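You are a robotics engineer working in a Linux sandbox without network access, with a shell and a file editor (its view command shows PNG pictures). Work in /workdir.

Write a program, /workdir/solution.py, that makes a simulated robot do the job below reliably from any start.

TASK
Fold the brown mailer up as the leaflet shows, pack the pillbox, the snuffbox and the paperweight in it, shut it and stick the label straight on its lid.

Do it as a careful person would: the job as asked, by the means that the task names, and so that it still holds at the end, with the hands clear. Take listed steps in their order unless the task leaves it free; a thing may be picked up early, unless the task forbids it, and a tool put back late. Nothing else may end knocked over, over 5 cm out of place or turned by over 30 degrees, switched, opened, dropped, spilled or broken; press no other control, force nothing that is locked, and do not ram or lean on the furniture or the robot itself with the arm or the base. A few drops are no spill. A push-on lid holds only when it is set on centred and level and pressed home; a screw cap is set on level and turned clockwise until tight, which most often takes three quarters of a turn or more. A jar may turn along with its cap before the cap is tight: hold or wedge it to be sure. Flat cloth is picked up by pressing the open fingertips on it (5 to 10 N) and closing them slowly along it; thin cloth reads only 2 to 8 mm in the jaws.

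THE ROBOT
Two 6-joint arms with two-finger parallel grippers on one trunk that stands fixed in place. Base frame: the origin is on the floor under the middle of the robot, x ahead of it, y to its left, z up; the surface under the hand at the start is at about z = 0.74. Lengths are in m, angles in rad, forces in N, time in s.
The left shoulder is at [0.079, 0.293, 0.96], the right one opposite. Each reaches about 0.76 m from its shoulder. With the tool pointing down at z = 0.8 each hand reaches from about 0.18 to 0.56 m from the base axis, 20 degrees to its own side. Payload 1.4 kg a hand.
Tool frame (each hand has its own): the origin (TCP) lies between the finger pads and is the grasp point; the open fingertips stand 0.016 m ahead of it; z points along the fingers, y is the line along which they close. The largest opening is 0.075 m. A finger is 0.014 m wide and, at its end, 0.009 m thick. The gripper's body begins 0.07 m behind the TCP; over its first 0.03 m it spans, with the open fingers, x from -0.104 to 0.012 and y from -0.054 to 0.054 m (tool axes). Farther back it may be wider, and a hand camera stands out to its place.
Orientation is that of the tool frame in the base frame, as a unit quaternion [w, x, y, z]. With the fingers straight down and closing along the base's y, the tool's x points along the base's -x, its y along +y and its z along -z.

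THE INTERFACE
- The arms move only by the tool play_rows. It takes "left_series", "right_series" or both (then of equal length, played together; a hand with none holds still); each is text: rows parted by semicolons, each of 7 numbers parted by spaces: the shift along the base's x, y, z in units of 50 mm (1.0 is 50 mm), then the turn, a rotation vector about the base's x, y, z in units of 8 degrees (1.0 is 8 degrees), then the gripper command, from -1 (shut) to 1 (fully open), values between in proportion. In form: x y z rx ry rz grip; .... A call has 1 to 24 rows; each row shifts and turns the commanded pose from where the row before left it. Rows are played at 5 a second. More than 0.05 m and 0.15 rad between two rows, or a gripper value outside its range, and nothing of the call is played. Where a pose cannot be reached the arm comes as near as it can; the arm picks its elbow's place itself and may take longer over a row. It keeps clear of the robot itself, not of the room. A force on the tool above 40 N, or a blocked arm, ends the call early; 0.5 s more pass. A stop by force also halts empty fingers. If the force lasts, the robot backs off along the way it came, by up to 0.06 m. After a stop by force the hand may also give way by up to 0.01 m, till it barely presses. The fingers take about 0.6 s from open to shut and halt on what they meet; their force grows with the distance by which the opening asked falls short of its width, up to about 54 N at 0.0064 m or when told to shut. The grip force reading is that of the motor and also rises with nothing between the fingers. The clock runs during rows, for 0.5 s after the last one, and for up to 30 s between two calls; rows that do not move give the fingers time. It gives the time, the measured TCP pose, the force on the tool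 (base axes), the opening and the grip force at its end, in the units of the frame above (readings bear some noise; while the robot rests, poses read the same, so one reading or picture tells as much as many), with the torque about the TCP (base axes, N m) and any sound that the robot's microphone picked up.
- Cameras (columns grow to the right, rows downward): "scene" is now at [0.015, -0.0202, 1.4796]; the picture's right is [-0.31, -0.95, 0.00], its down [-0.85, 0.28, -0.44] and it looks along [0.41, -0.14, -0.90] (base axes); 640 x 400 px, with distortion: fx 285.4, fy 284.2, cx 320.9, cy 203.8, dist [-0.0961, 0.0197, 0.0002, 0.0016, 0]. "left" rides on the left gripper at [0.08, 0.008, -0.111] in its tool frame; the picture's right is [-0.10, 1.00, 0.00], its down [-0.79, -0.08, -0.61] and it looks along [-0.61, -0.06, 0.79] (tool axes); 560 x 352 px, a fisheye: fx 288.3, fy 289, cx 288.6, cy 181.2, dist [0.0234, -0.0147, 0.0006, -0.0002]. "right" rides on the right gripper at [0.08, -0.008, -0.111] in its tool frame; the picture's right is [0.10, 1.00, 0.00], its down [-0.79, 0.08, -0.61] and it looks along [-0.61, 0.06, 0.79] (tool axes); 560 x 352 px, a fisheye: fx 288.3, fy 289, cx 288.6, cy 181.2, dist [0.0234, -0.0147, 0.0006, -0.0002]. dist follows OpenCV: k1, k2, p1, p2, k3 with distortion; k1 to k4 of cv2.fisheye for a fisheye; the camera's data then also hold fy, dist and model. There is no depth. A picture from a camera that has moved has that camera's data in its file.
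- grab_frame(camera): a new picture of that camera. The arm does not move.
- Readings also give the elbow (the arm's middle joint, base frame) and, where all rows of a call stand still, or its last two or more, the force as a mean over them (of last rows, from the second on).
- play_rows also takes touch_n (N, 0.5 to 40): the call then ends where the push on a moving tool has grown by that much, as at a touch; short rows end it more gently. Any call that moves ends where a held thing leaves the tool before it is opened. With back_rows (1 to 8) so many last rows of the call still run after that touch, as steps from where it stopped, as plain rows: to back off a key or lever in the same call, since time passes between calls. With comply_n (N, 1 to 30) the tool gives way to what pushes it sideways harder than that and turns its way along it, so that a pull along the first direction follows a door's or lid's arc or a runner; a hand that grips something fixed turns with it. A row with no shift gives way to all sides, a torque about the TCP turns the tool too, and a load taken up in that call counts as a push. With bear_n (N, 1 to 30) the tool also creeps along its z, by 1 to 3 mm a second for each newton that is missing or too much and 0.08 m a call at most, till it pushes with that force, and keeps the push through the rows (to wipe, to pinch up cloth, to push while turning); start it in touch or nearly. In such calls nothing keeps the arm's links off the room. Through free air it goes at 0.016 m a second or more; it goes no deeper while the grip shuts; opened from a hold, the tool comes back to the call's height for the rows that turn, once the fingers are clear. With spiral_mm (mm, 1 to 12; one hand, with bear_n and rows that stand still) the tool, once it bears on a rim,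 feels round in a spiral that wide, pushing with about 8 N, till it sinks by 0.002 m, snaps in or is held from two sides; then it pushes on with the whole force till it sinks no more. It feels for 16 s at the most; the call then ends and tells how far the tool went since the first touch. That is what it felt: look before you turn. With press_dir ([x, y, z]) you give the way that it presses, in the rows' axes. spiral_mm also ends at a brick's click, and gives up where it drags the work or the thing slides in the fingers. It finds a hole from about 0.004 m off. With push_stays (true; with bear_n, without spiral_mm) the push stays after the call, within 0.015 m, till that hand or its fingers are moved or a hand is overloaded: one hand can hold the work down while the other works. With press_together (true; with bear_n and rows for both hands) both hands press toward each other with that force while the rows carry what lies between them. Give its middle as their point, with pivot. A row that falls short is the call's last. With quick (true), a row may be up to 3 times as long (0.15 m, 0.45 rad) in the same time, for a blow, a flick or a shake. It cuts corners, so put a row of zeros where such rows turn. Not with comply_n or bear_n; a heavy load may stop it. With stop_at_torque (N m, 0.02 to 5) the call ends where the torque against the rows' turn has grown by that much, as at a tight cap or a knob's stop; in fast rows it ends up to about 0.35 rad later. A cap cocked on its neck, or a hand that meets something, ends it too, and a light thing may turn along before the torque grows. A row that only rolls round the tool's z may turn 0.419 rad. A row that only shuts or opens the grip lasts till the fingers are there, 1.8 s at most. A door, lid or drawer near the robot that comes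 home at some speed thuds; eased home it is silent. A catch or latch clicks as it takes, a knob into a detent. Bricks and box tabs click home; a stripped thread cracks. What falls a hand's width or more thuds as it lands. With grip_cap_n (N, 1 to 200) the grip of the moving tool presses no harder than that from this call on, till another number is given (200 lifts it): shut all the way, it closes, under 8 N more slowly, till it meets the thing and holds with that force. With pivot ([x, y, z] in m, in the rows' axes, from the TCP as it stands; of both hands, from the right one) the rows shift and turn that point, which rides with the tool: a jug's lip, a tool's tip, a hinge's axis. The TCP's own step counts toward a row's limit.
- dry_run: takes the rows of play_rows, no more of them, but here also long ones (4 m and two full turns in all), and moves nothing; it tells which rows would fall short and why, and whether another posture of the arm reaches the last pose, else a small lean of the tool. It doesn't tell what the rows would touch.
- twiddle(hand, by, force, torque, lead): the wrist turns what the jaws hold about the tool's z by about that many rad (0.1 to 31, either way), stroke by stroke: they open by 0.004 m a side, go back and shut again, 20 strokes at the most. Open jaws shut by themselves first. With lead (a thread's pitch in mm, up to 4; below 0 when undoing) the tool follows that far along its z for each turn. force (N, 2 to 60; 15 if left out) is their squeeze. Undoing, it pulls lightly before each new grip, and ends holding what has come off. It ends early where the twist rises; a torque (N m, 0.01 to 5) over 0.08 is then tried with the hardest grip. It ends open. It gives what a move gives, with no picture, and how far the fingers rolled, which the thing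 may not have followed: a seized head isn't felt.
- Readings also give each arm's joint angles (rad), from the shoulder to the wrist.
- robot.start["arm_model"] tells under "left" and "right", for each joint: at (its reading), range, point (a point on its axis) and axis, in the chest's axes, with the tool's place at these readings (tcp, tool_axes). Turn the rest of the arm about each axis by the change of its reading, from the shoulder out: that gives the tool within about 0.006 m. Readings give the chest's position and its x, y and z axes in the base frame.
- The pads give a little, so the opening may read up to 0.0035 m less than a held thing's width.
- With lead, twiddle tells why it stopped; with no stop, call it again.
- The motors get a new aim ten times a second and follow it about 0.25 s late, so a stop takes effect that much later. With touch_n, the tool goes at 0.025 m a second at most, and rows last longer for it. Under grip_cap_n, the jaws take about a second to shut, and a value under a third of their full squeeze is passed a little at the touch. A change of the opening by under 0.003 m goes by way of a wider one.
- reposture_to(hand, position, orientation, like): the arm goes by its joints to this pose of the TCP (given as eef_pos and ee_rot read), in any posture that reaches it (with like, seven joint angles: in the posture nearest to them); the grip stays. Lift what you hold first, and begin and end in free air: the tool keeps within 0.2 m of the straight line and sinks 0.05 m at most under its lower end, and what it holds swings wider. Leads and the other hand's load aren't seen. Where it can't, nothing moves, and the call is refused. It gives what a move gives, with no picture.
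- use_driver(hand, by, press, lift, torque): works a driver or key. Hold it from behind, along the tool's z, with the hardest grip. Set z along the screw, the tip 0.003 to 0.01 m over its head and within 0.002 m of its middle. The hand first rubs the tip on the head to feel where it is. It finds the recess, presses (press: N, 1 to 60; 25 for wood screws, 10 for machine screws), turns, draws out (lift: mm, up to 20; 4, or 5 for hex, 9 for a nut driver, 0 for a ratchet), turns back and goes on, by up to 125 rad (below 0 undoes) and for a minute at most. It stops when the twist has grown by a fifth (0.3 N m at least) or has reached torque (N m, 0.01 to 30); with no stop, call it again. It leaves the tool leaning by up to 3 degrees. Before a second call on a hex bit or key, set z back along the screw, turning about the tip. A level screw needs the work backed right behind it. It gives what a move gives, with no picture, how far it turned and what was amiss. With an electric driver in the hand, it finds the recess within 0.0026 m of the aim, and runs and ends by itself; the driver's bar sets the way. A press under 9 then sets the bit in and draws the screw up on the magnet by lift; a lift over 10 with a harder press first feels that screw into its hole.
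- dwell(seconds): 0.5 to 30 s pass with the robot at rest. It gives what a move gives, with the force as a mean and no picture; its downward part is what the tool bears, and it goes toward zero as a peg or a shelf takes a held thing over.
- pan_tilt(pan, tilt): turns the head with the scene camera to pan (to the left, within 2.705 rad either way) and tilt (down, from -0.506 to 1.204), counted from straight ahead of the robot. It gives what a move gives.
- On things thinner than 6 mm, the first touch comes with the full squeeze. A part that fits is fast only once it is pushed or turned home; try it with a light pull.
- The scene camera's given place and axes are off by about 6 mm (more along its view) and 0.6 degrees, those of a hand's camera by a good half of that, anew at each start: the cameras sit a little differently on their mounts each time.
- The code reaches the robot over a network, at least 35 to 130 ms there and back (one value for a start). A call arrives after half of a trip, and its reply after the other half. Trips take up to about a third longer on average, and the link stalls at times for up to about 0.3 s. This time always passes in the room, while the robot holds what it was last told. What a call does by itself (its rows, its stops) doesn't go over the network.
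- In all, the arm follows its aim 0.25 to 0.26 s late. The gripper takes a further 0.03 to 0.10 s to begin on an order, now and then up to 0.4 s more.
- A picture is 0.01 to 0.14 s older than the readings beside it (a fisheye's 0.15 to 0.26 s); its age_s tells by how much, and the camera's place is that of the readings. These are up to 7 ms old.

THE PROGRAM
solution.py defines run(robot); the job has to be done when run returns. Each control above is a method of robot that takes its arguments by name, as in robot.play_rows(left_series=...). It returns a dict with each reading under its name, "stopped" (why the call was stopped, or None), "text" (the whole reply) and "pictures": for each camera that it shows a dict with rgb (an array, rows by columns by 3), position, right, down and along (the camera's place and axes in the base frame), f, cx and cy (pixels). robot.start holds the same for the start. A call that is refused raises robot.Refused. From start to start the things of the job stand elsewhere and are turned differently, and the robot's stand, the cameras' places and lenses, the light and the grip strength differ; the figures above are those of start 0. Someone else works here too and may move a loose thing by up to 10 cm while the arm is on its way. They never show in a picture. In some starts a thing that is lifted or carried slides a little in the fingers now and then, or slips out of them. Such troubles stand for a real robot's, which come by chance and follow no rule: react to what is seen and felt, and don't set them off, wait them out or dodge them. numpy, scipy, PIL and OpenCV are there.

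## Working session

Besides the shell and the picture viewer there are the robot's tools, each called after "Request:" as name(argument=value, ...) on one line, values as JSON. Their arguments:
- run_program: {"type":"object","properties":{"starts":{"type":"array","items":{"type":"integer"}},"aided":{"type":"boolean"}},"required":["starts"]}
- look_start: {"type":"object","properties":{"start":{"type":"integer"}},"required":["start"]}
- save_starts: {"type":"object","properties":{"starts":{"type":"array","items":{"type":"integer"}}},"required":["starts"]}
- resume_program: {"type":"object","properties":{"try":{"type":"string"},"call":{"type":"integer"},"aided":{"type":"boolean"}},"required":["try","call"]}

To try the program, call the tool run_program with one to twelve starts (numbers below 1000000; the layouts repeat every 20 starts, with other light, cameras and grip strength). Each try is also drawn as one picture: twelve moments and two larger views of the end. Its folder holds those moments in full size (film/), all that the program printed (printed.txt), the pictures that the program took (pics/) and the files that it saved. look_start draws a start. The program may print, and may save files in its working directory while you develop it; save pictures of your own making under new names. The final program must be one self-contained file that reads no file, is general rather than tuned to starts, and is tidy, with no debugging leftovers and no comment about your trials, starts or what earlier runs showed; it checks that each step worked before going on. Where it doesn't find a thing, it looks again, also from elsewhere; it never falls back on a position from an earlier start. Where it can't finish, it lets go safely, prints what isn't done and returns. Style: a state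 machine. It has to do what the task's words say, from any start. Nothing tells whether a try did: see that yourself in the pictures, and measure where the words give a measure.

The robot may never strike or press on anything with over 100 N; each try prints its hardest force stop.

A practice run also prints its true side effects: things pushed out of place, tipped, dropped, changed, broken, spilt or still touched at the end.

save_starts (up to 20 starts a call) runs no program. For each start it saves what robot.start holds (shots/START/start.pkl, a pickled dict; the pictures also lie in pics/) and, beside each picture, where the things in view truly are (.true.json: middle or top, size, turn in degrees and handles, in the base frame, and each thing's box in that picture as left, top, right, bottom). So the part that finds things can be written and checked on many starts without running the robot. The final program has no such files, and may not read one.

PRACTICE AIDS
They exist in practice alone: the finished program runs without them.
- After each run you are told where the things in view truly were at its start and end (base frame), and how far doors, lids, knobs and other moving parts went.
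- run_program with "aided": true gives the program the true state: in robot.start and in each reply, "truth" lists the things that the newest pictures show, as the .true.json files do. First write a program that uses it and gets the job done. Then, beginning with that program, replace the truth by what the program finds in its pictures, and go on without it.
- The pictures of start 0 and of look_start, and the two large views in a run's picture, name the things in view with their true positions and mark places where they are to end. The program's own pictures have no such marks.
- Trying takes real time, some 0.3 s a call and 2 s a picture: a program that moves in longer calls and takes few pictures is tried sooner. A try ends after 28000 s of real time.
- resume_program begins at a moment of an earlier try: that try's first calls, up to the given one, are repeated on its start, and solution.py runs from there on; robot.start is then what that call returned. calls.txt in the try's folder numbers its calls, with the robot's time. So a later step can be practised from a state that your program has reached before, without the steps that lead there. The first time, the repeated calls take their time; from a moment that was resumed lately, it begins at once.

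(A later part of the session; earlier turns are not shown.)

```bash
cd /workdir; ls; ls runs | tail -15; wc -l src/*.py; cat dev/lg.sh; cat dev/harness.py; cat dev/x1.py
```

```text
dev
old
pics
runs
shots
solution.py
src
start0
v
093_start133
093_start134
093_start137
094_start120
094_start122
094_start123
094_start124
094_start126
094_start127
094_start128
094_start129
094_start130
094_start134
094_start135
094_start136
   355 src/a_base.py
   235 src/b_rig.py
    67 src/c0_model.py
    89 src/c_blank.py
   217 src/c_fit.py
    57 src/d_calib.py
   110 src/e_moves.py
   153 src/f_walls.py
   150 src/g_sides.py
   206 src/h_lid.py
    98 src/i_find.py
   123 src/i_things.py
   102 src/j_label.py
   137 src/j_zeyes.py
   374 src/k_job.py
  2473 total
#!/bin/bash
# lg.sh RUN FROMPATTERN NLINES
awk -v p="$2" '$0~p{f=1} f' /workdir/runs/$1/log.txt | grep -v "look:\|watch:" | sed -E 's/ +/ /g; s/\[ /[/g; s/\(the readings.*//; s/; the commanded.*//' | head -${3:-40} | cut -c1-${4:-150}


# ---- DEV HARNESS
import pickle, os, time, traceback, inspect, sys, types
np.set_printoptions(linewidth=200, suppress=True, precision=1)
TRUE_NAME={'front':'front wall','back':'back wall','lid':'lid','tuck':'tuck flap'}
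CENTRE={'front':(-78.9,0),'back':(78.9,0),'lid':(156.2,0),'tuck':(230.2,0)}
for _h in HANDS:
    for _a,_b,_c in (('front ear','front ear',(-77.7,117.3)),('back ear','back ear',(77.7,117.3)),('wing','lid wing',(157,106.8)),('outer','outer wall',(0,126)),('top','wall top',(0,156.8)),('inner','inner wall',(0,187))):
        TRUE_NAME[_h+' '+_a]=_h+' '+_b; CENTRE[_h+' '+_a]=(_c[0],_c[1]*SIDE[_h])
CFG=dict(truth=True,stop=None,resume=None,snap=True)
_LOG=[None]
def log(*a):
    if _LOG[0] is None: _LOG[0]=open(CFG.get('log','log.txt'),'w')
    print(*a,file=_LOG[0],flush=True)
SPENT,CALLS=Counter(),Counter()
class Spy:
    def __init__(s, robot, n=0):
        s.r=robot; s.start=robot.start; s.Refused=robot.Refused; s.n=n; s.truth={}; s.now={}; s.clock=0; s.take(robot.start)
    def take(s,r):
        s.clock=r.get('clock',s.clock)
        if r.get('truth'):
            s.now={t['name'].replace('brown mailer ',''):t for t in r['truth']}
            for k in ('brown mailer','label feeder','label','pillbox','snuffbox','paperweight'):
                if k in s.now and k in s.truth and k!='label':
                    d=np.linalg.norm(np.subtract(s.now[k]['centre'],s.truth[k]['centre']))
                    if d>0.02: log('   MOVED',k,'%d mm'%(d*1000),s.now[k]['centre'],s.now[k]['yaw'],s.now[k]['tilt'],'call',s.n)
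            s.truth.update(s.now)
    def __getattr__(s, name):
        def call(**k):
            s.n+=1
            t0=time.time(); r=getattr(s.r,name)(**k); SPENT[name]+=time.time()-t0; CALLS[name]+=1
            if name!='dry_run': s.take(r)
            if name in('play_rows','dwell'):
                ex=[l for l in r['text'].split('\n') if l and not l.startswith(('left_','right_','clock','chest','head','left joints','right joints','stops so far'))]
                if ex or r['stopped']: log('   [call %d]'%s.n,r['stopped'],ex)
            return r
        return call
def _mkpose(p,R): return Pose(p,R)
_m=types.ModuleType('devmod'); _m._mkpose=_mkpose; _mkpose.__module__='devmod'; sys.modules['devmod']=_m
Pose.__reduce__=lambda s:(_mkpose,(s.p,s.R))
def short(n): return ''.join({'right':'R','left':'L','outer':'o','inner':'i','top':'t','front':'F','back':'B','ear':'e','wing':'w'}.get(w,w) for w in n.split())
def fmt_angles(a,hide=()): return ' '.join('%s=%d'%(short(n),round(v)) for n,v in a.items() if abs(v)>=1 and n not in hide)
def true_angles(T): return {n:T[k]['now'] for n,k in TRUE_NAME.items() if k in T}
def true_mailer(T,now=None):
    now=now or T; A=true_angles(T); P=Mailer(Pose(),A).panel_poses()
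    pairs=[(P[n].apply(np.r_[CENTRE[n],1.4]*MM),now[k]['centre']) for n,k in TRUE_NAME.items() if k in now and ('wing' not in n and n not in('lid','tuck') and 'ear' not in n or abs(A.get('back',0))<1)]
    if 'brown mailer' in now: pairs+=[(np.zeros(3),now['brown mailer']['centre'])]*2
    if len(pairs)<3: return None
    a,b=(np.array(x)[:,:2] for x in zip(*pairs)); a0,b0=a-a.mean(0),b-b.mean(0)
    yaw=np.degrees(np.arctan2((a0[:,0]*b0[:,1]-a0[:,1]*b0[:,0]).sum(),(a0*b0).sum()))
    if np.sqrt((a0**2).sum())<0.1 and 'brown mailer' in now: yaw=now['brown mailer']['yaw']+90
    return Mailer(Pose.level(*(b.mean(0)-about(EZ,yaw)[:2,:2]@a.mean(0)),yaw),A)
def fmt_pose(p): return '(%.1f %.1f %.1f)'%(p.p[0]*1000,p.p[1]*1000,p.yaw)
def status(rig,hide=()):
    s=rig.robot; m=true_mailer(s.truth,s.now)
    return fmt_angles(true_angles(s.truth),hide)+(' | '+fmt_pose(m.pose)+(' t%d'%s.now['brown mailer']['tilt'] if s.now.get('brown mailer',{}).get('tilt') else '') if m else '')
def pack_view(v): return dict(rgb=v.rgb,focal=v.focal,centre=v.centre,dist=v.dist,fisheye=v.fisheye,pose=(v.pose.p,v.pose.R),name=v.name)
def unpack_view(d): return View(dict(rgb=d['rgb'],f=d['focal'][0],fy=d['focal'][1],cx=d['centre'][0]+.5,cy=d['centre'][1]+.5,dist=d['dist'],model='fisheye' if d['fisheye'] else ''),Pose(*d['pose']),d['name'])
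JOB=[None]
def snap(rig,views,tag,**kw):
    if CFG['snap']:
        pickle.dump(dict(views=[pack_view(v) for v in views],truth=rig.robot.truth,now=rig.robot.now,off=getattr(JOB[0],'off',Pose()),
        hands={h:(rig.tip(h).p,rig.tip(h).R,rig.opening(h),rig.joints(h)) for h in HANDS},**kw),open('snap_%04d_%s.pkl'%(rig.robot.n,tag),'wb'))
def unsnap(path):
    d=pickle.load(open(path,'rb'))
    if 'views' in d: d['views']=[unpack_view(v) for v in d['views']]
    else: d['views']=[unpack_view(d)]
    return d
def watch_plays(job):
    rig=job.rig; orig=rig.play
    def play(rows,*a,**k):
        ok=orig(rows,*a,**k); f=sys._getframe(1)
        while f.f_code.co_name in('move','grip','stroke','play'): f=f.f_back
        box=job.mailer.pose if job.mailer else Pose()
        log('  %3d %s:%d'%(rig.robot.n,f.f_code.co_name,f.f_lineno-f.f_code.co_firstlineno),'' if ok else 'STOP',
            *['%s%s d%s g%d'%(h[0],Side(box,h).local(rig.tip(h).p).round().astype(int),(Side(box,h).local(rig.aimed(h).p)-Side(box,h).local(rig.tip(h).p)).round().astype(int),rig.opening(h)*1000) for h in rows],'|',status(rig,HIDE[0]))
        return ok
    rig.play=play
HIDE=[()]
_fit_mailer=fit_mailer
def fit_mailer(views,before,expected,fixed):
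    t0=time.process_time(); m,q=_fit_mailer(views,before,expected,fixed); job=JOB[0]
    if job:
        s=job.rig.robot; t=true_mailer(s.truth,s.now); bad=''
        if t:
            e=t.pose.step_to(m.pose); bad='err(%.0f %.0f %.1f) '%(e[0]*1000,e[1]*1000,np.degrees(e[5]))
            bad+=' '.join('%s %d/%d'%(short(n),m[n],t[n]) for n in NAMES[1:] if TRUE_NAME[n] in s.now and abs(m[n]-t[n])>(3.5 if n in('front','back','lid') else 7) and n not in fixed and n.split()[-1] not in('top','inner'))
        log('  SEEN q%d %.1fs'%(q,time.process_time()-t0),fmt_angles({n:v for n,v in m.angles.items() if abs(v)>4 and n not in fixed}),fmt_pose(m.pose),bad)
        snap(job.rig,views,'survey',before=(before.pose,before.angles),expected=expected,fixed=fixed)
    return m,q
class LogEyes(Eyes):
    def err(s,name,P,turn=0):
        t=s.rig.robot.truth.get(name)
        return name+' '+('None' if P is None else fmt_pose(P)+(' err %s %d'%(((P.p[:2]-t['centre'][:2])/MM).round(),wrap(P.yaw-t['yaw']-turn,180)) if t else ''))
    def find_blank(s,attempt):
        b=Eyes.find_blank(s,attempt); t=true_mailer(s.rig.robot.truth,s.rig.robot.now); log('  BLANK',b and fmt_pose(b),t and fmt_pose(t.pose)); return b
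    def find_things(s):
        r=Eyes.find_things(s); log('  THINGS',*[s.err(n,P) for n,P in r.items()]); return r
    def look_closely(s,name,spot,grasp):
        r=Eyes.look_closely(s,name,spot,grasp); log('  CLOSE',s.err(name,r),grasp); return r
    def find_label(s):
        r=Eyes.find_label(s); log('  LABEL',s.err('label',r,90)); return r
    def look_at_label(s,label):
        r=Eyes.look_at_label(s,label); log('  LABEL',s.err('label',r,90)); return r
    def label_slip(s,hold):
        r=Eyes.label_slip(s,hold); log('  SLIP',r and fmt_pose(r),hold); return r
    def survey(s,*a):
        r=Eyes.survey(s,*a)
        if is_shut(r,22): log('  GAPE',round(180-r['lid']-r['back']))
        return r
    def glance(s,mailer,expected,fixed):
        V=[]; lk=s.rig.look; s.rig.look=lambda *a,**k:V.append(lk(*a,**k)) or V[-1]
        r=Eyes.glance(s,mailer,expected,fixed); del s.rig.look; t=true_mailer(s.rig.robot.truth,s.rig.robot.now)
        log('  GLANCE',fmt_pose(mailer.pose),'->',fmt_pose(r),'true',t and fmt_pose(t.pose)); snap(s.rig,V,'glance',before=(mailer.pose,mailer.angles),expected=expected,fixed=fixed); return r
    def label_on_lid(s,box):
        r=Eyes.label_on_lid(s,box); log('  ONLID',r and fmt_pose(r)); return r
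_feel=feel_lid
def feel_lid(rig,side):
    r=_feel(rig,side)
    if JOB[0]: log('  FELT',np.round(r).astype(int))
    return r
_run=run
def run(robot):
    t0=time.time(); job=JOB[0]=Job(Spy(robot)); rig=job.rig; job.eyes=LogEyes(rig); watch_plays(job); state=job.find_blank
    lg=globals()['let_go']
    def let_go_logged(r): log('LET GO',traceback.format_exc()[-420:]); lg(r)
    globals()['let_go']=let_go_logged
    try:
        while state and state.__name__!=CFG['stop']:
            last=rig.robot.n
            if len(job.locked)==2: HIDE[0]=[n for n in PANELS if 'ear' in n or n.split()[-1] in STRIP]
            nxt=job.step(state)
            if rig.robot.n!=last: log('== %s from call %d t=%d real=%d:'%(state.__name__,last,rig.robot.clock,time.time()-t0),status(rig))
            if state.__name__ in CFG: CFG[state.__name__](job)
            state=nxt
        if 'after' in CFG: CFG['after'](job)
    except Failure as e: print('FAILURE',state.__name__,e); log('FAILURE',e)
    except Exception: print(traceback.format_exc()[-400:]); log(traceback.format_exc())
    print('end t=%d cpu=%d'%(rig.robot.clock,time.process_time()),status(rig,HIDE[0]))
    log('spent',{k:(CALLS[k],round(v)) for k,v in SPENT.items()})
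    log('repeats',{k:v for k,v in job.attempts.items() if v>1})

def after(job):
    rig=job.rig
    if 'label' in rig.robot.truth:
        t=rig.robot.truth['label']; b=true_mailer(rig.robot.truth,rig.robot.now).pose
        log('LABEL AT',(b.local(t['centre'])/MM).round(),round(wrap(t['yaw']+90-b.yaw)),t['tilt'],job.hold)
def probe(job):
    rig=job.rig; label=job.label; arm=rig.arms['right']
    if label.p[0]>0.34: return
    job.eyes.look_at_label(label)
    for roll in (-90,90):
        for pitch in (55,45,35,25,15):
            out=[]
            for slant in (-45,-30,-15,0,15,30,45):
                legs=scoop(label,Hold(roll,slant,pitch)); room=min(arm.room(l.pose) for l in legs[1:3])
                try: ok=room>-0.02 and rig.in_reach('right',approach_label(rig,legs))
                except Failure: ok=False
                out.append('%4d%s'%(room*1000,'*' if ok else ' '))
            log('HOLDS',roll,pitch,*out)
CFG.update(after=after)
```

```bash
cd /workdir; cat src/h_lid.py
```

```text
# ------------------------------------------------------------------ the lid

WING_TOP = 151
STOP_ATTITUDE = (50, 18, 42)
SQUARE_BACK, NEARLY_SHUT = 91, 22
TUCK_WEDGED, GRIP_DEPTH = 113, 24
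PITCH_RANGE = (-50, 10)
LID_DIP = [(8, 80, (1, -7)), (18, 78, (0, -7)), (28, 75, (0, -6))]
PRESS_HOME = [(71, 112, 17, 5), (76, 62, 15, 5), (83, 18, 22, 6), (90, -10, 20, 10)]


def drag_box(rig, box, goal):
    """Pinch the folded box by its front wall and slide it to the goal."""
    point, att, step = np.array([-WALL_U - 2, 10, 30]), (90, 0, 30), box.step_to(goal)
    first, last, above = Side(box, 'right'), Side(goal, 'right'), np.array([0, 28, 50])
    rows = rig.swing('right', first.pose(point + 2 * above, att), 0.04)
    rig.play({'right': rows + rig.line('right', [first.pose(point, att)], after=rows[-1])})
    rig.grip('right', 0)
    way = [Side(box.nudged(step * share), 'right').pose(point, att) for share in np.linspace(0, 1, 5)[1:]]
    rig.move('right', way, 0.06, 20)
    rig.move('right', [last.leg(point, att, gap=20), last.leg(point + 1.5 * above, att)])


def block_box(rig, side):
    """Stand a fingertip against the front end of a side wall, so that the box cannot turn that way."""
    att = (0, -20, 35)
    point = np.array([-36, OUTER_V + CARD / 2 + side.reach(att, -EY) - 1, 28])
    rows = rig.swing(side.hand, side.pose(point + (0, 50, 60), att), 0)
    rig.play({side.hand: rows + rig.line(side.hand, [side.pose(point + 12 * EY, att), side.pose(point, att)], after=rows[-1])})


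def unblock_box(rig, side):
    rig.play({side.hand: let_up(rig, side.hand, side.vector((0, 60, 50)) * MM)})


def fold_wing(rig, side, back):
    """Pinch a wing of the upright lid and turn it far in, so that it springs back to square."""
    wall = Flap((WALL_U, WING_V, CARD / 2), EX, 108)
    wing, lean = Flap(wall.point(back), EY, 27, -EX), 48

    def leg(angle, gap=0, drawn=0):
        pose = side.pose(wing.point(angle), tilted(90 - angle, lean)) * Pose((0, 0, -drawn * MM))
        return Leg(pose, gap * MM, np.r_[0, 0, 0, 0.15 * side.sign * EZ * (angle > 100)])

    start = leg(0, 36, 50)
    rows = rig.swing(side.hand, leg(0, 36, 90).pose, start.gap)
    rig.play({side.hand: rows + rig.line(side.hand, [start, leg(0, 36)], after=rows[-1])})
    rig.move(side.hand, [leg(0)])
    rig.grip(side.hand, 0)
    rig.move(side.hand, [leg(angle) for angle in np.linspace(0, WING_TOP, 12)[1:]], spin=40)
    rig.robot.dwell(seconds=12)
    rig.move(side.hand, [leg(angle) for angle in np.linspace(WING_TOP, 92, 5)[1:]], spin=40)
    rig.move(side.hand, [leg(89, 24), leg(89, 24, 50)])


def fold_tuck(rig, side, back):
    """Pinch the tuck down to its hinge and bend it forwards; then dip the lid by it, to break the lid's crease in."""
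    upright = Flap((WALL_U, 35, CARD / 2), EX, TUCK_U - WALL_U).point(back)
    lid = Flap(Flap((WALL_U, 35, CARD / 2), EX, LID_U - WALL_U).point(SQUARE_BACK), EX, LID_LENGTH)
    first = back - 90

    def leg(angle, gap, radius=8, push=(0, 0), hinge=upright):
        return side.leg(Flap(hinge, EZ, radius, -EX).point(angle), (90, 0, 22, -angle), (push[0], 0, push[1]), gap)

    def dip(dipped, angle, push):
        return leg(angle, 0, push=push, hinge=lid.point(SQUARE_BACK + dipped))

    start = leg(first + 8, 44, 66)
    rows = rig.swing(side.hand, start.pose.shifted(side.vector((-20, 40, 10)) * MM), start.gap)
    rig.play({side.hand: rows + rig.line(side.hand, [start, leg(first + 8, 44)], after=rows[-1])})
    rig.move(side.hand, [leg(first + 4, 0)], 0.02)
    rig.grip(side.hand, 0)
    rig.move(side.hand, [leg(angle, 0, push=(2.5, -6)) for angle in (20, 40, 60, 80)], spin=30)
    rig.robot.dwell(seconds=4)
    rig.move(side.hand, [dip(*key) for key in LID_DIP], 0.04, 30)
    rig.robot.dwell(seconds=2)
    rig.move(side.hand, [dip(15, 61, (0.5, -3)), leg(47, 0)], 0.04, 30)
    rig.grip(side.hand, 0.03)
    rig.move(side.hand, [leg(47, 30, 70)])


class Straddle:
    """The jaws astride the lid's front edge, with the back wall, the lid and the tuck at these angles."""

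    def __init__(self, side, back, lid, tuck):
        self.hinge = Flap((WALL_U, 5, CARD / 2), EX, LID_U - WALL_U).point(back)
        self.edge = Flap(Flap(self.hinge, EX, LID_LENGTH).point(back + lid), EX, 50)
        self.side, self.lid, self.tuck = side, back + lid, back + lid + tuck

    def leg(self, behind, ahead, clear=0.0, push=(0, 0)):
        """One fingertip `behind` the edge and `clear` of the lid, the other `ahead` of it on the tuck; `push` is along u and z."""
        rear, front = self.edge.point(self.lid, -behind, CARD / 2 + clear), self.edge.point(self.tuck, ahead, CARD / 2)
        u, _, z = rear - front
        gap, pitch = np.hypot(u, z), np.clip(np.degrees(np.arctan2(-z, u)), *PITCH_RANGE)
        lever = gap / 2 * (sind(pitch) * EZ - cosd(pitch) * EX)
        return Leg(self.side.pose(front - lever if pitch > 0 else rear + lever, (90, 0, 42, pitch)), gap * MM, self.side.wrench((push[0], 0, push[1]), lever * (clear > 1)))


def feel_lid(rig, side):
    """From where the fingertips astride the lid's edge are: the angles of lid and tuck, and each tip's distance from the edge."""
    def bearing(point, hinge):
        u, _, z = point - hinge
        return np.degrees(np.arctan2(z, u) + CARD / 2 / np.hypot(u, z)) % 360, np.hypot(u, z)

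    tip, hinge = rig.tip(side.hand), Straddle(side, SQUARE_BACK, 0, 0).hinge
    front, rear = sorted((side.local(tip.apply(way * rig.opening(side.hand) / 2 * EY)) for way in (-1, 1)), key=lambda point: point[0])
    lid, radius = bearing(rear, hinge)
    tuck, ahead = bearing(front, Flap(hinge, EX, LID_LENGTH).point(lid))
    return lid - SQUARE_BACK, tuck - lid, LID_LENGTH - radius, ahead


def wedge_tuck(rig, mailer):
    """Press the tuck down, far from its hinge, till it and the lid are wedged between the jaws. Tells whether they are."""
    side, start = mailer.side('right'), np.array([mailer['back'], mailer['lid'], mailer['tuck']])
    lid = np.interp(mailer['back'] + mailer['lid'], (86, 104, 146), (6, 20, 50))
    goal, slope = np.array([SQUARE_BACK, lid, TUCK_WEDGED]), np.interp(lid, (6, 20, 50), (18, 32, 72))

    def leg(share, ahead, clear, force, slope):
        return Straddle(side, *(start + share * (goal - start))).leg(GRIP_DEPTH, ahead, clear, (force * sind(slope), -force * cosd(slope)))

    first = leg(-0.15 * (mailer['lid'] > 25), 38, 7, 0, 0)
    rows = rig.swing('right', first.pose.shifted(side.vector((-8, 25, 45)) * MM), first.gap)
    rig.play({'right': rows + rig.line('right', [first.pose.shifted(0.016 * EZ)], after=rows[-1])})
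    rig.move('right', [first, leg(0.3, 40, 6, 3.4, slope - 12), leg(0.65, 39, 4, 5.6, slope), leg(1, 31, 2, 7.5, slope)], 0.04)
    if rig.opening('right') > rig.row['right'].gap + 0.006:
        return False
    for _ in range(2):
        _, tuck, behind, ahead = feel_lid(rig, side)
        if 90 < tuck < TUCK_WEDGED - 1:
            narrower = np.radians(TUCK_WEDGED + 4 - tuck) * min(behind, ahead) * 0.85
            rig.grip('right', rig.row['right'].gap - np.clip(narrower, 3.2, 7) * MM)
    return feel_lid(rig, side)[1] > 105


def lower_lid(rig, box, locate):
    """Carry the lid down with the tuck wedged against it, till wings and tuck are in. Gives the box's pose then, or None.

    The box may slide meanwhile; `locate` finds it, given its last pose and the angles of lid and tuck.
    """
    side = Side(box, 'right')
    lid, tuck, *tips = feel_lid(rig, side)

    def leg(angle, more):
        push = [np.interp(angle, (20, 45, 68), parts) for parts in ((-1.6, -1.2, 0), (-7.5, -5, -5))] + more * np.array([-0.45, -0.89])
        return Straddle(side, SQUARE_BACK, angle, tuck).leg(*tips, 0, push)._replace(gap=None)

    for goal, enough in ((22, 14), (46, 39), (69, 64)):
        for more in (0, 2.5, 5, 8):
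            if lid < enough:
                rig.move('right', [leg(angle, more) for angle in ([goal] if more else np.linspace(lid + 5, goal, 3))], 0.05)
                box = locate(side.box, lambda box: {'back': SQUARE_BACK, 'lid': feel_lid(rig, Side(box, 'right'))[0], 'tuck': tuck + 6})
                if box is None:
                    return None
                side = Side(box, 'right')
                lid = feel_lid(rig, side)[0]
        if lid < enough:
            return None
    return side.box


def seat_lid(rig, box):
    """Let the tuck go against the front wall, press the lid home and squeeze the front wall upright."""
    def leg(lid, tuck, ahead, down):
        return Straddle(Side(box, 'right'), SQUARE_BACK, lid, tuck).leg(GRIP_DEPTH, ahead, 0, (0, -down))

    rig.move('right', [leg(*key) for key in PRESS_HOME], 0.05)
    before, squeeze = leg(90, 35, 24, 10), leg(90, 104, 14, 10)
    rig.move('right', [before, squeeze], 0.012, 15)
    rig.robot.dwell(seconds=10)
    rig.move('right', [before], 0.012, 15)


def close_lid(rig, mailer, locate):
    """Shut the lid. If it is half shut already, the left hand stands behind the box so that it cannot slide away."""
    behind, backed = mailer.side('left'), mailer['lid'] > 25
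    if backed:
        stop = np.array([WALL_U + CARD / 2 + behind.reach(STOP_ATTITUDE, -EX) + 1, 20, behind.reach(STOP_ATTITUDE, -EZ)])
        hold_down(rig, behind, stop, STOP_ATTITUDE, np.array([-2, 0, -14]))
    box = wedge_tuck(rig, mailer) and lower_lid(rig, mailer.pose, locate)
    if box:
        seat_lid(rig, box)
    else:
        rig.move('right', [Leg(None, OPENING, NO_PUSH)])
    hand = rig.aimed('right')
    way_up = [Leg(None, push=NO_PUSH), hand.shifted(0.008 * EZ), Leg(hand.shifted(0.025 * EZ), OPENING), hand.shifted((TABLE_Z + 0.185 - hand.p[2]) * EZ)]
    rows = {'right': rig.line('right', way_up)}
    if backed:
        rows['left'] = let_up(rig, 'left', behind.vector((0, 40, 75)) * MM)
    rig.play(rows)


def is_shut(mailer, gape=2.5):
    return mailer['back'] + mailer['lid'] > 180 - gape


def press_lid(rig, mailer):
    """Press home a lid whose tuck is inside the box."""
    side, att = mailer.side('right'), (20, -10, 15)
    lid = Flap(Straddle(side, SQUARE_BACK, 0, 0).hinge, EX, LID_LENGTH - 22)
    legs = [side.leg(lid.point(SQUARE_BACK + angle, behind=4), att, -down * EZ) for angle, down in ((mailer['lid'] - 10, 0), (mailer['lid'], 3), (90, 10))]
    rows = rig.swing('right', legs[0].pose.shifted(0.04 * EZ), 0)
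    rig.play({'right': rows + rig.line('right', legs, 0.05, after=rows[-1])})
    rig.robot.dwell(seconds=20)
    rig.play({'right': let_up(rig, 'right', 0.06 * EZ)})
```

```bash
cd /workdir; cat src/k_job.py
```

```text
# -------------------------------------------------------- the state machine

FOLDING_X, BOXING_X, SHUTTING_X, LABELLING_YAW = 0.30, 0.412, 0.392, 30
FEEDER_REACH = 0.315
STRIP = ('outer', 'top', 'inner')
LOCKED_SIDE = {'outer': 90, 'top': 84, 'inner': 96, 'front ear': 90, 'back ear': 90}


class Job:
    """Each state checks its goal against the latest survey, acts if it isn't met, and names the next state."""

    def __init__(self, robot):
        self.rig = Rig(robot)
        self.eyes = Eyes(self.rig)
        self.attempts = Counter()
        self.to_do = ['fold the mailer', 'pack the things', 'shut the mailer', 'stick the label']
        self.mailer, self.label, self.hold, self.middle = None, None, None, 0.0
        self.spots, self.locked, self.fixed = {}, set(), {}

    def run(self):
        state = self.find_blank
        while state:
            state = self.step(state)

    def step(self, state):
        """Run one state. If an arm couldn't make its move, the state begins again after a new look."""
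        try:
            return state()
        except (OutOfReach, self.rig.robot.Refused) as trouble:
            self.attempt(f'go on: {trouble}'.split('[')[0], 3)
            let_go(self.rig)
            if self.label:
                self.survey()
            return state

    def attempt(self, what, most):
        self.attempts[what] += 1
        if self.attempts[what] > most:
            raise Failure(f'could not {what}')

    def survey(self, expected=None, pose=None):
        """Look at the mailer again, given the likely angles of the hinges that were just worked on, or its likely new pose."""
        mailer, expected = Mailer(pose or self.mailer.pose, self.mailer.angles), expected or {}
        self.rig.card = np.vstack([Shape(mailer).points(), Shape(mailer.folded(expected)).points()])
        self.mailer = self.eyes.survey(mailer, expected, self.fixed)
        self.rig.card = Shape(self.mailer).points()

    def site(self, x, yaw=0):
        return Pose.level(x, self.middle, yaw)

    def shutting_site(self):
        return Pose.level(SHUTTING_X, max(0.0, self.middle - 0.09), 0)

    def border(self):
        return max(self.middle, self.mailer.pose.p[1] - 0.01)

    def stands_at(self, goal, along=0.012, across=0.02, turned=4):
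        step = goal.step_to(self.mailer.pose)
        return abs(step[0]) < along and abs(step[1]) < across and abs(np.degrees(step[5])) < turned

    def move_mailer(self, goal):
        """Slide the half-folded mailer: by its side strips while they lie flat, later by its front wall."""
        self.attempt('slide the mailer into place', 16)
        if all(self.mailer[f'{hand} outer'] < 15 for hand in HANDS):
            drag_blank(self.rig, self.mailer.pose, goal, STRIP_HOLDS)
        else:
            drag_box(self.rig, self.mailer.pose, goal)
        self.survey(pose=goal)

    def put_back(self):
        """Slide the mailer back if the work on it has pushed it off its site. Tells whether it had to."""
        strayed = not self.stands_at(self.site(BOXING_X), 0.024, 0.035, 8)
        if strayed:
            self.move_mailer(self.site(BOXING_X))
        return strayed

    # ------------------------------------------------------- getting ready

    def find_blank(self):
        self.attempt('find the flat mailer', 4)
        park(self.rig)
        blank = self.eyes.find_blank(self.attempts['find the flat mailer'])
        if blank is None:
            return self.find_blank
        self.mailer = Mailer(blank)
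        return self.calibrate

    def calibrate(self):
        for hand in HANDS:
            if not self.rig.arms[hand].sightings:
                self.attempt(f'calibrate the {hand} hand', 3)
                calibrate_hand(self.rig, hand, self.mailer.pose)
                park(self.rig)
                blank = self.eyes.find_blank(1)
                if blank is None or np.linalg.norm(blank.step_to(self.mailer.pose)[[0, 1, 5]] * (1, 1, 0.2)) > 0.004:
                    self.rig.arms[hand].forget()
                    return self.find_blank
                return self.calibrate
        return self.find_label

    def find_label(self):
        self.label = self.eyes.find_label()
        self.rig.feeder = self.label * Pose((0.0453, 0, -FEEDER_SIZE[2] / 2))
        self.middle = max(0.0, self.rig.feeder.apply(lattice((-60, 60), (-59, 59), 0))[:, 1].max() + FEEDER_REACH)
        return self.clear_table

    def clear_table(self):
        """Set aside the things that stand where the mailer is to be folded."""
        self.spots = self.eyes.find_things()
        crowding = [name for name, spot in self.spots.items() if in_the_way(spot.p, self.border())]
        if not crowding:
            self.survey()
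            return self.centre_blank
        self.attempt('clear the table', 9)
        self.shift_thing(max(crowding, key=lambda name: self.spots[name].p[1]))
        return self.clear_table

    def take_thing(self, name, packing):
        """Pick a thing up after a close look at it, and tell how it is held."""
        others = [spot.p for other, spot in self.spots.items() if other != name]
        for _ in range(3):
            grasp = choose_grasp(self.rig, name, self.spots[name], others, packing)
            if grasp is None:
                return None
            before, spot = self.spots[name], self.eyes.look_closely(name, self.spots[name], grasp)
            if spot is None:
                return None
            self.spots[name] = spot
            if np.linalg.norm(spot.p - before.p) < 0.008:
                grasp = choose_grasp(self.rig, name, spot, others, packing) if name == 'snuffbox' else grasp
                return grasp if grasp and pick(self.rig, spot.p, grasp) else None
        return None

    def shift_thing(self, name):
        grasp = self.take_thing(name, False)
        if grasp:
            goal = choose_aside(self.rig, name, grasp, self.border(), [spot.p for other, spot in self.spots.items() if other != name])
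            carry(self.rig, grasp, [goal.shifted(0.036 * EZ), goal])
        self.rig.move('left', [self.rig.aimed('left') * Pose((0, 0, -0.04))], 0.12)

    def centre_blank(self):
        if self.stands_at(self.site(FOLDING_X + 0.004)):
            return self.lift_back_wall
        self.attempt('slide the blank into place', 5)
        drag_blank(self.rig, self.mailer.pose, self.site(FOLDING_X + 0.002), FLAT_HOLDS)
        self.survey(pose=self.site(FOLDING_X))
        return self.centre_blank

    # --------------------------------------------------------------- folding

    def lift_back_wall(self):
        if self.mailer['back'] > 16 or self.mailer['back'] > 8 and self.mailer['lid'] > 15:
            return self.raise_back_wall
        self.attempt('lift the back wall', 6)
        lift_back(self.rig, self.mailer)
        self.survey({'back': 26, 'lid': 0, 'right wing': 0})
        return self.centre_blank if self.mailer['back'] < 4 else self.lift_back_wall

    def raise_back_wall(self):
        if self.mailer['back'] > 74:
            return self.make_room
        self.attempt('raise the back wall', 4)
        press_back(self.rig, self.mailer)
        self.survey({'back': 85, 'lid': 0, 'tuck': 0, 'left back ear': -20, 'right back ear': -20})
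        return self.raise_back_wall

    def make_room(self):
        """Move the mailer away from the robot, so that a hand fits in front of it."""
        if self.stands_at(self.site(BOXING_X + 0.003), 0.012, 0.025, 6):
            return self.lift_front_wall
        self.move_mailer(self.site(BOXING_X + 0.004))
        return self.make_room

    def lift_front_wall(self):
        if self.mailer['front'] > 36:
            return self.raise_front_wall
        self.attempt('lift the front wall', 4)
        lift_front(self.rig, self.mailer)
        self.survey({'front': 50, 'back': self.mailer['back']})
        return self.make_room if self.mailer['front'] < 4 else self.lift_front_wall

    def raise_front_wall(self):
        tries = self.attempts['raise the front wall']
        if self.mailer['front'] > (85 if tries < 2 else 80):
            return self.fold_ears
        if not self.put_back():
            self.attempt('raise the front wall', 4)
            press_front(self.rig, self.mailer, 3 * min(tries, 2))
            self.survey({'front': 87, 'left front ear': 0, 'right front ear': 0})
        return self.raise_front_wall

    def fold_ears(self):
        for hand in ('right', 'left'):
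            tries = self.attempts[f'fold the {hand} ears']
            back, front = (self.mailer[f'{hand} {wall} ear'] < (78 if tries < 3 else 74) for wall in ('back', 'front'))
            if back or front:
                if not self.put_back():
                    self.attempt(f'fold the {hand} ears', 4)
                    fold_ears(self.rig, self.mailer, hand, ('back', 'front') if back else ('front',), 6 * min(tries, 2))
                    self.survey({f'{hand} back ear': 86, f'{hand} front ear': 86})
                return self.fold_ears
        self.fixed |= {name: self.mailer[name] for name in NAMES if name.endswith('ear')}
        return self.fold_sides

    def fold_sides(self):
        hand = next((hand for hand in ('right', 'left') if hand not in self.locked), None)
        if hand is None:
            self.to_do.remove('fold the mailer')
            return self.pack_things
        rig, side, strip = self.rig, self.mailer.side(hand), [f'{hand} {name}' for name in STRIP]
        outer, top, inner = (self.mailer[name] for name in strip)
        rig.clicked &= bool(outer > 65)
        if rig.clicked and outer > 80 and top + inner > 160:
            rig.clicked = False
            self.locked.add(hand)
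            self.fixed |= {f'{hand} {name}': angle for name, angle in LOCKED_SIDE.items()}
            return self.fold_sides
        if self.put_back():
            return self.fold_sides
        edge, raised = strip_point(outer, top + inner), outer > 29 or top + inner > 45
        self.attempt(f'roll in the {hand} wall', 13)
        hold_floor(rig, self.mailer.side(OTHER[hand]))
        nudges, rolls = self.attempts['nudges'], self.attempts['rolls']
        leaning = min(self.mailer['front'], self.mailer['back']) < (87 if rolls > len(self.locked) else 83)
        if not nudges or leaning and nudges <= rolls + raised:
            self.attempts['nudges'] += 1
            nudge_walls(rig, side, self.mailer['back'])
            expected = {'front': 87, 'back': 88}
        elif raised:
            self.attempts['rolls'] += 1
            roll_side(rig, side, edge, top + inner > 80)
            lock_side(rig, side)
            self.survey(dict(zip(strip, (90, 84, 96) if rig.clicked else (52, 45, 65))))
            return self.fold_sides
        elif 2 * outer + top + inner > 8:
            misses = self.attempts[f'raise the {hand} wall']
            self.attempts[f'raise the {hand} wall'] += 1
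            raise_side(rig, side, edge, 2 * (misses % 3))
            expected = dict(zip(strip, (42, 23, 2)))
        else:
            crease_side(rig, side)
            expected = dict(zip(strip, (1, 18, 2)))
        leave_floor(rig, self.mailer.side(OTHER[hand]))
        self.survey(expected)
        return self.fold_sides

    # --------------------------------------------------------------- packing

    def pack_things(self):
        if self.put_back():
            return self.pack_things
        self.spots = self.eyes.find_things()
        left_out = [name for name, spot in self.spots.items() if not inside(spot.p, self.mailer.pose)]
        if not left_out:
            self.to_do.remove('pack the things')
            return self.place_box
        name, box = left_out[0], self.mailer.pose
        self.attempt(f'pack the {name}', 6)
        if choose_grasp(self.rig, name, self.spots[name], [self.spots[other].p for other in left_out[1:]], True):
            taken = [box.local(spot.p)[1] / MM for other, spot in self.spots.items() if other not in left_out]
            slot = max(SLOTS, key=lambda v: min(slot_room(v, taken), SLOT_ROOM))
            if slot_room(slot, taken) < SLOT_ROOM:
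                widen_slot(self.rig, box, slot, taken)
            grasp = self.take_thing(name, True)
            if grasp:
                pack(self.rig, name, grasp, box, slot)
        else:
            self.shift_thing(name)
        self.survey()
        return self.pack_things

    # -------------------------------------------------------------- shutting

    def place_box(self):
        if self.stands_at(self.shutting_site(), 0.012, 0.02, 5):
            return self.fold_wings
        self.move_mailer(self.shutting_site())
        return self.place_box

    def fold_wings(self):
        for hand in HANDS:
            if self.mailer[f'{hand} wing'] < 60:
                self.attempt(f'fold the {hand} wing', 3)
                block_box(self.rig, self.mailer.side(OTHER[hand]))
                fold_wing(self.rig, self.mailer.side(hand), self.mailer['back'] + self.mailer['lid'] / 2)
                unblock_box(self.rig, self.mailer.side(OTHER[hand]))
                self.survey({f'{hand} wing': 86, 'lid': self.mailer['lid']})
                return self.fold_wings
        return self.fold_tuck

    def fold_tuck(self):
        if self.mailer['tuck'] > 32:
            return self.shut_lid
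        self.attempt('fold the tuck', 3)
        fold_tuck(self.rig, self.mailer.side('right'), self.mailer['back'] + self.mailer['lid'] * 0.65)
        self.survey({'tuck': 50, 'lid': self.mailer['lid']})
        return self.fold_tuck

    def shut_lid(self):
        if is_shut(self.mailer):
            self.to_do.remove('shut the mailer')
            return self.turn_box
        self.attempt('shut the lid', 8)
        self.fixed |= {f'{hand} wing': 88 for hand in HANDS}
        if not self.stands_at(self.shutting_site(), 0.027, 0.045, 9):
            slide_box(self.rig, self.mailer.pose, self.shutting_site(), 32)
            self.survey(pose=self.shutting_site())
            return self.shut_lid
        if is_shut(self.mailer, NEARLY_SHUT):
            press_lid(self.rig, self.mailer)
        else:
            close_lid(self.rig, self.mailer, lambda box, angles: self.eyes.glance(Mailer(box, self.mailer.angles), angles, self.fixed))
        self.survey({'front': 89, 'back': 91, 'lid': 90, 'tuck': 88})
        return self.shut_lid

    # ------------------------------------------------------------- labelling

    def turn_box(self):
        goal = Pose.level(0.415, 0, LABELLING_YAW)
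        if self.stands_at(goal):
            return self.take_label
        self.attempt('turn the box for the label', 4)
        slide_box(self.rig, self.mailer.pose, goal)
        self.survey(pose=goal)
        return self.turn_box

    def take_label(self):
        self.attempt('take the label', 4)
        rig, box = self.rig, self.mailer.pose
        rig.play({'left': rig.swing('left', watch_pose(box, 'left'))})
        label = self.eyes.look_at_label(self.label)
        if label is None:
            self.label = self.eyes.find_label()
            return self.take_label
        hold = choose_hold(rig, label, box)
        take_label(rig, label, hold)
        self.hold = hold._replace(pitch=LAY_PITCH)
        rig.play({'right': rig.swing('right', label_pose(label_place(box), self.hold, *OVER_LID))})
        return self.stick_label

    def stick_label(self):
        rig, box = self.rig, self.mailer.pose
        slip = self.eyes.label_slip(self.hold)
        if slip is None:
            return self.take_label
        lay_label(rig, box, self.hold, slip)
        rig.play({'right': rig.swing('right', PARK['right'])})
        press_label(rig, box)
        self.survey()
        return self.check_parcel

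    def check_parcel(self):
        if not is_shut(self.mailer):
            self.attempt('keep the lid shut', 3)
            press_lid(self.rig, self.mailer)
            self.survey({'lid': 90})
            return self.check_parcel
        label = self.eyes.label_on_lid(self.mailer.pose)
        if label is None or abs(wrap(label.yaw, 180)) > 6:
            raise Failure('the label is not seen lying straight on the lid')
        self.to_do.remove('stick the label')
        park(self.rig)
        return None


def run(robot):
    job = Job(robot)
    try:
        job.run()
    except Failure as trouble:
        let_go(job.rig)
        print(f'Stopped: {trouble}. Not done: {", ".join(job.to_do)}.')
```

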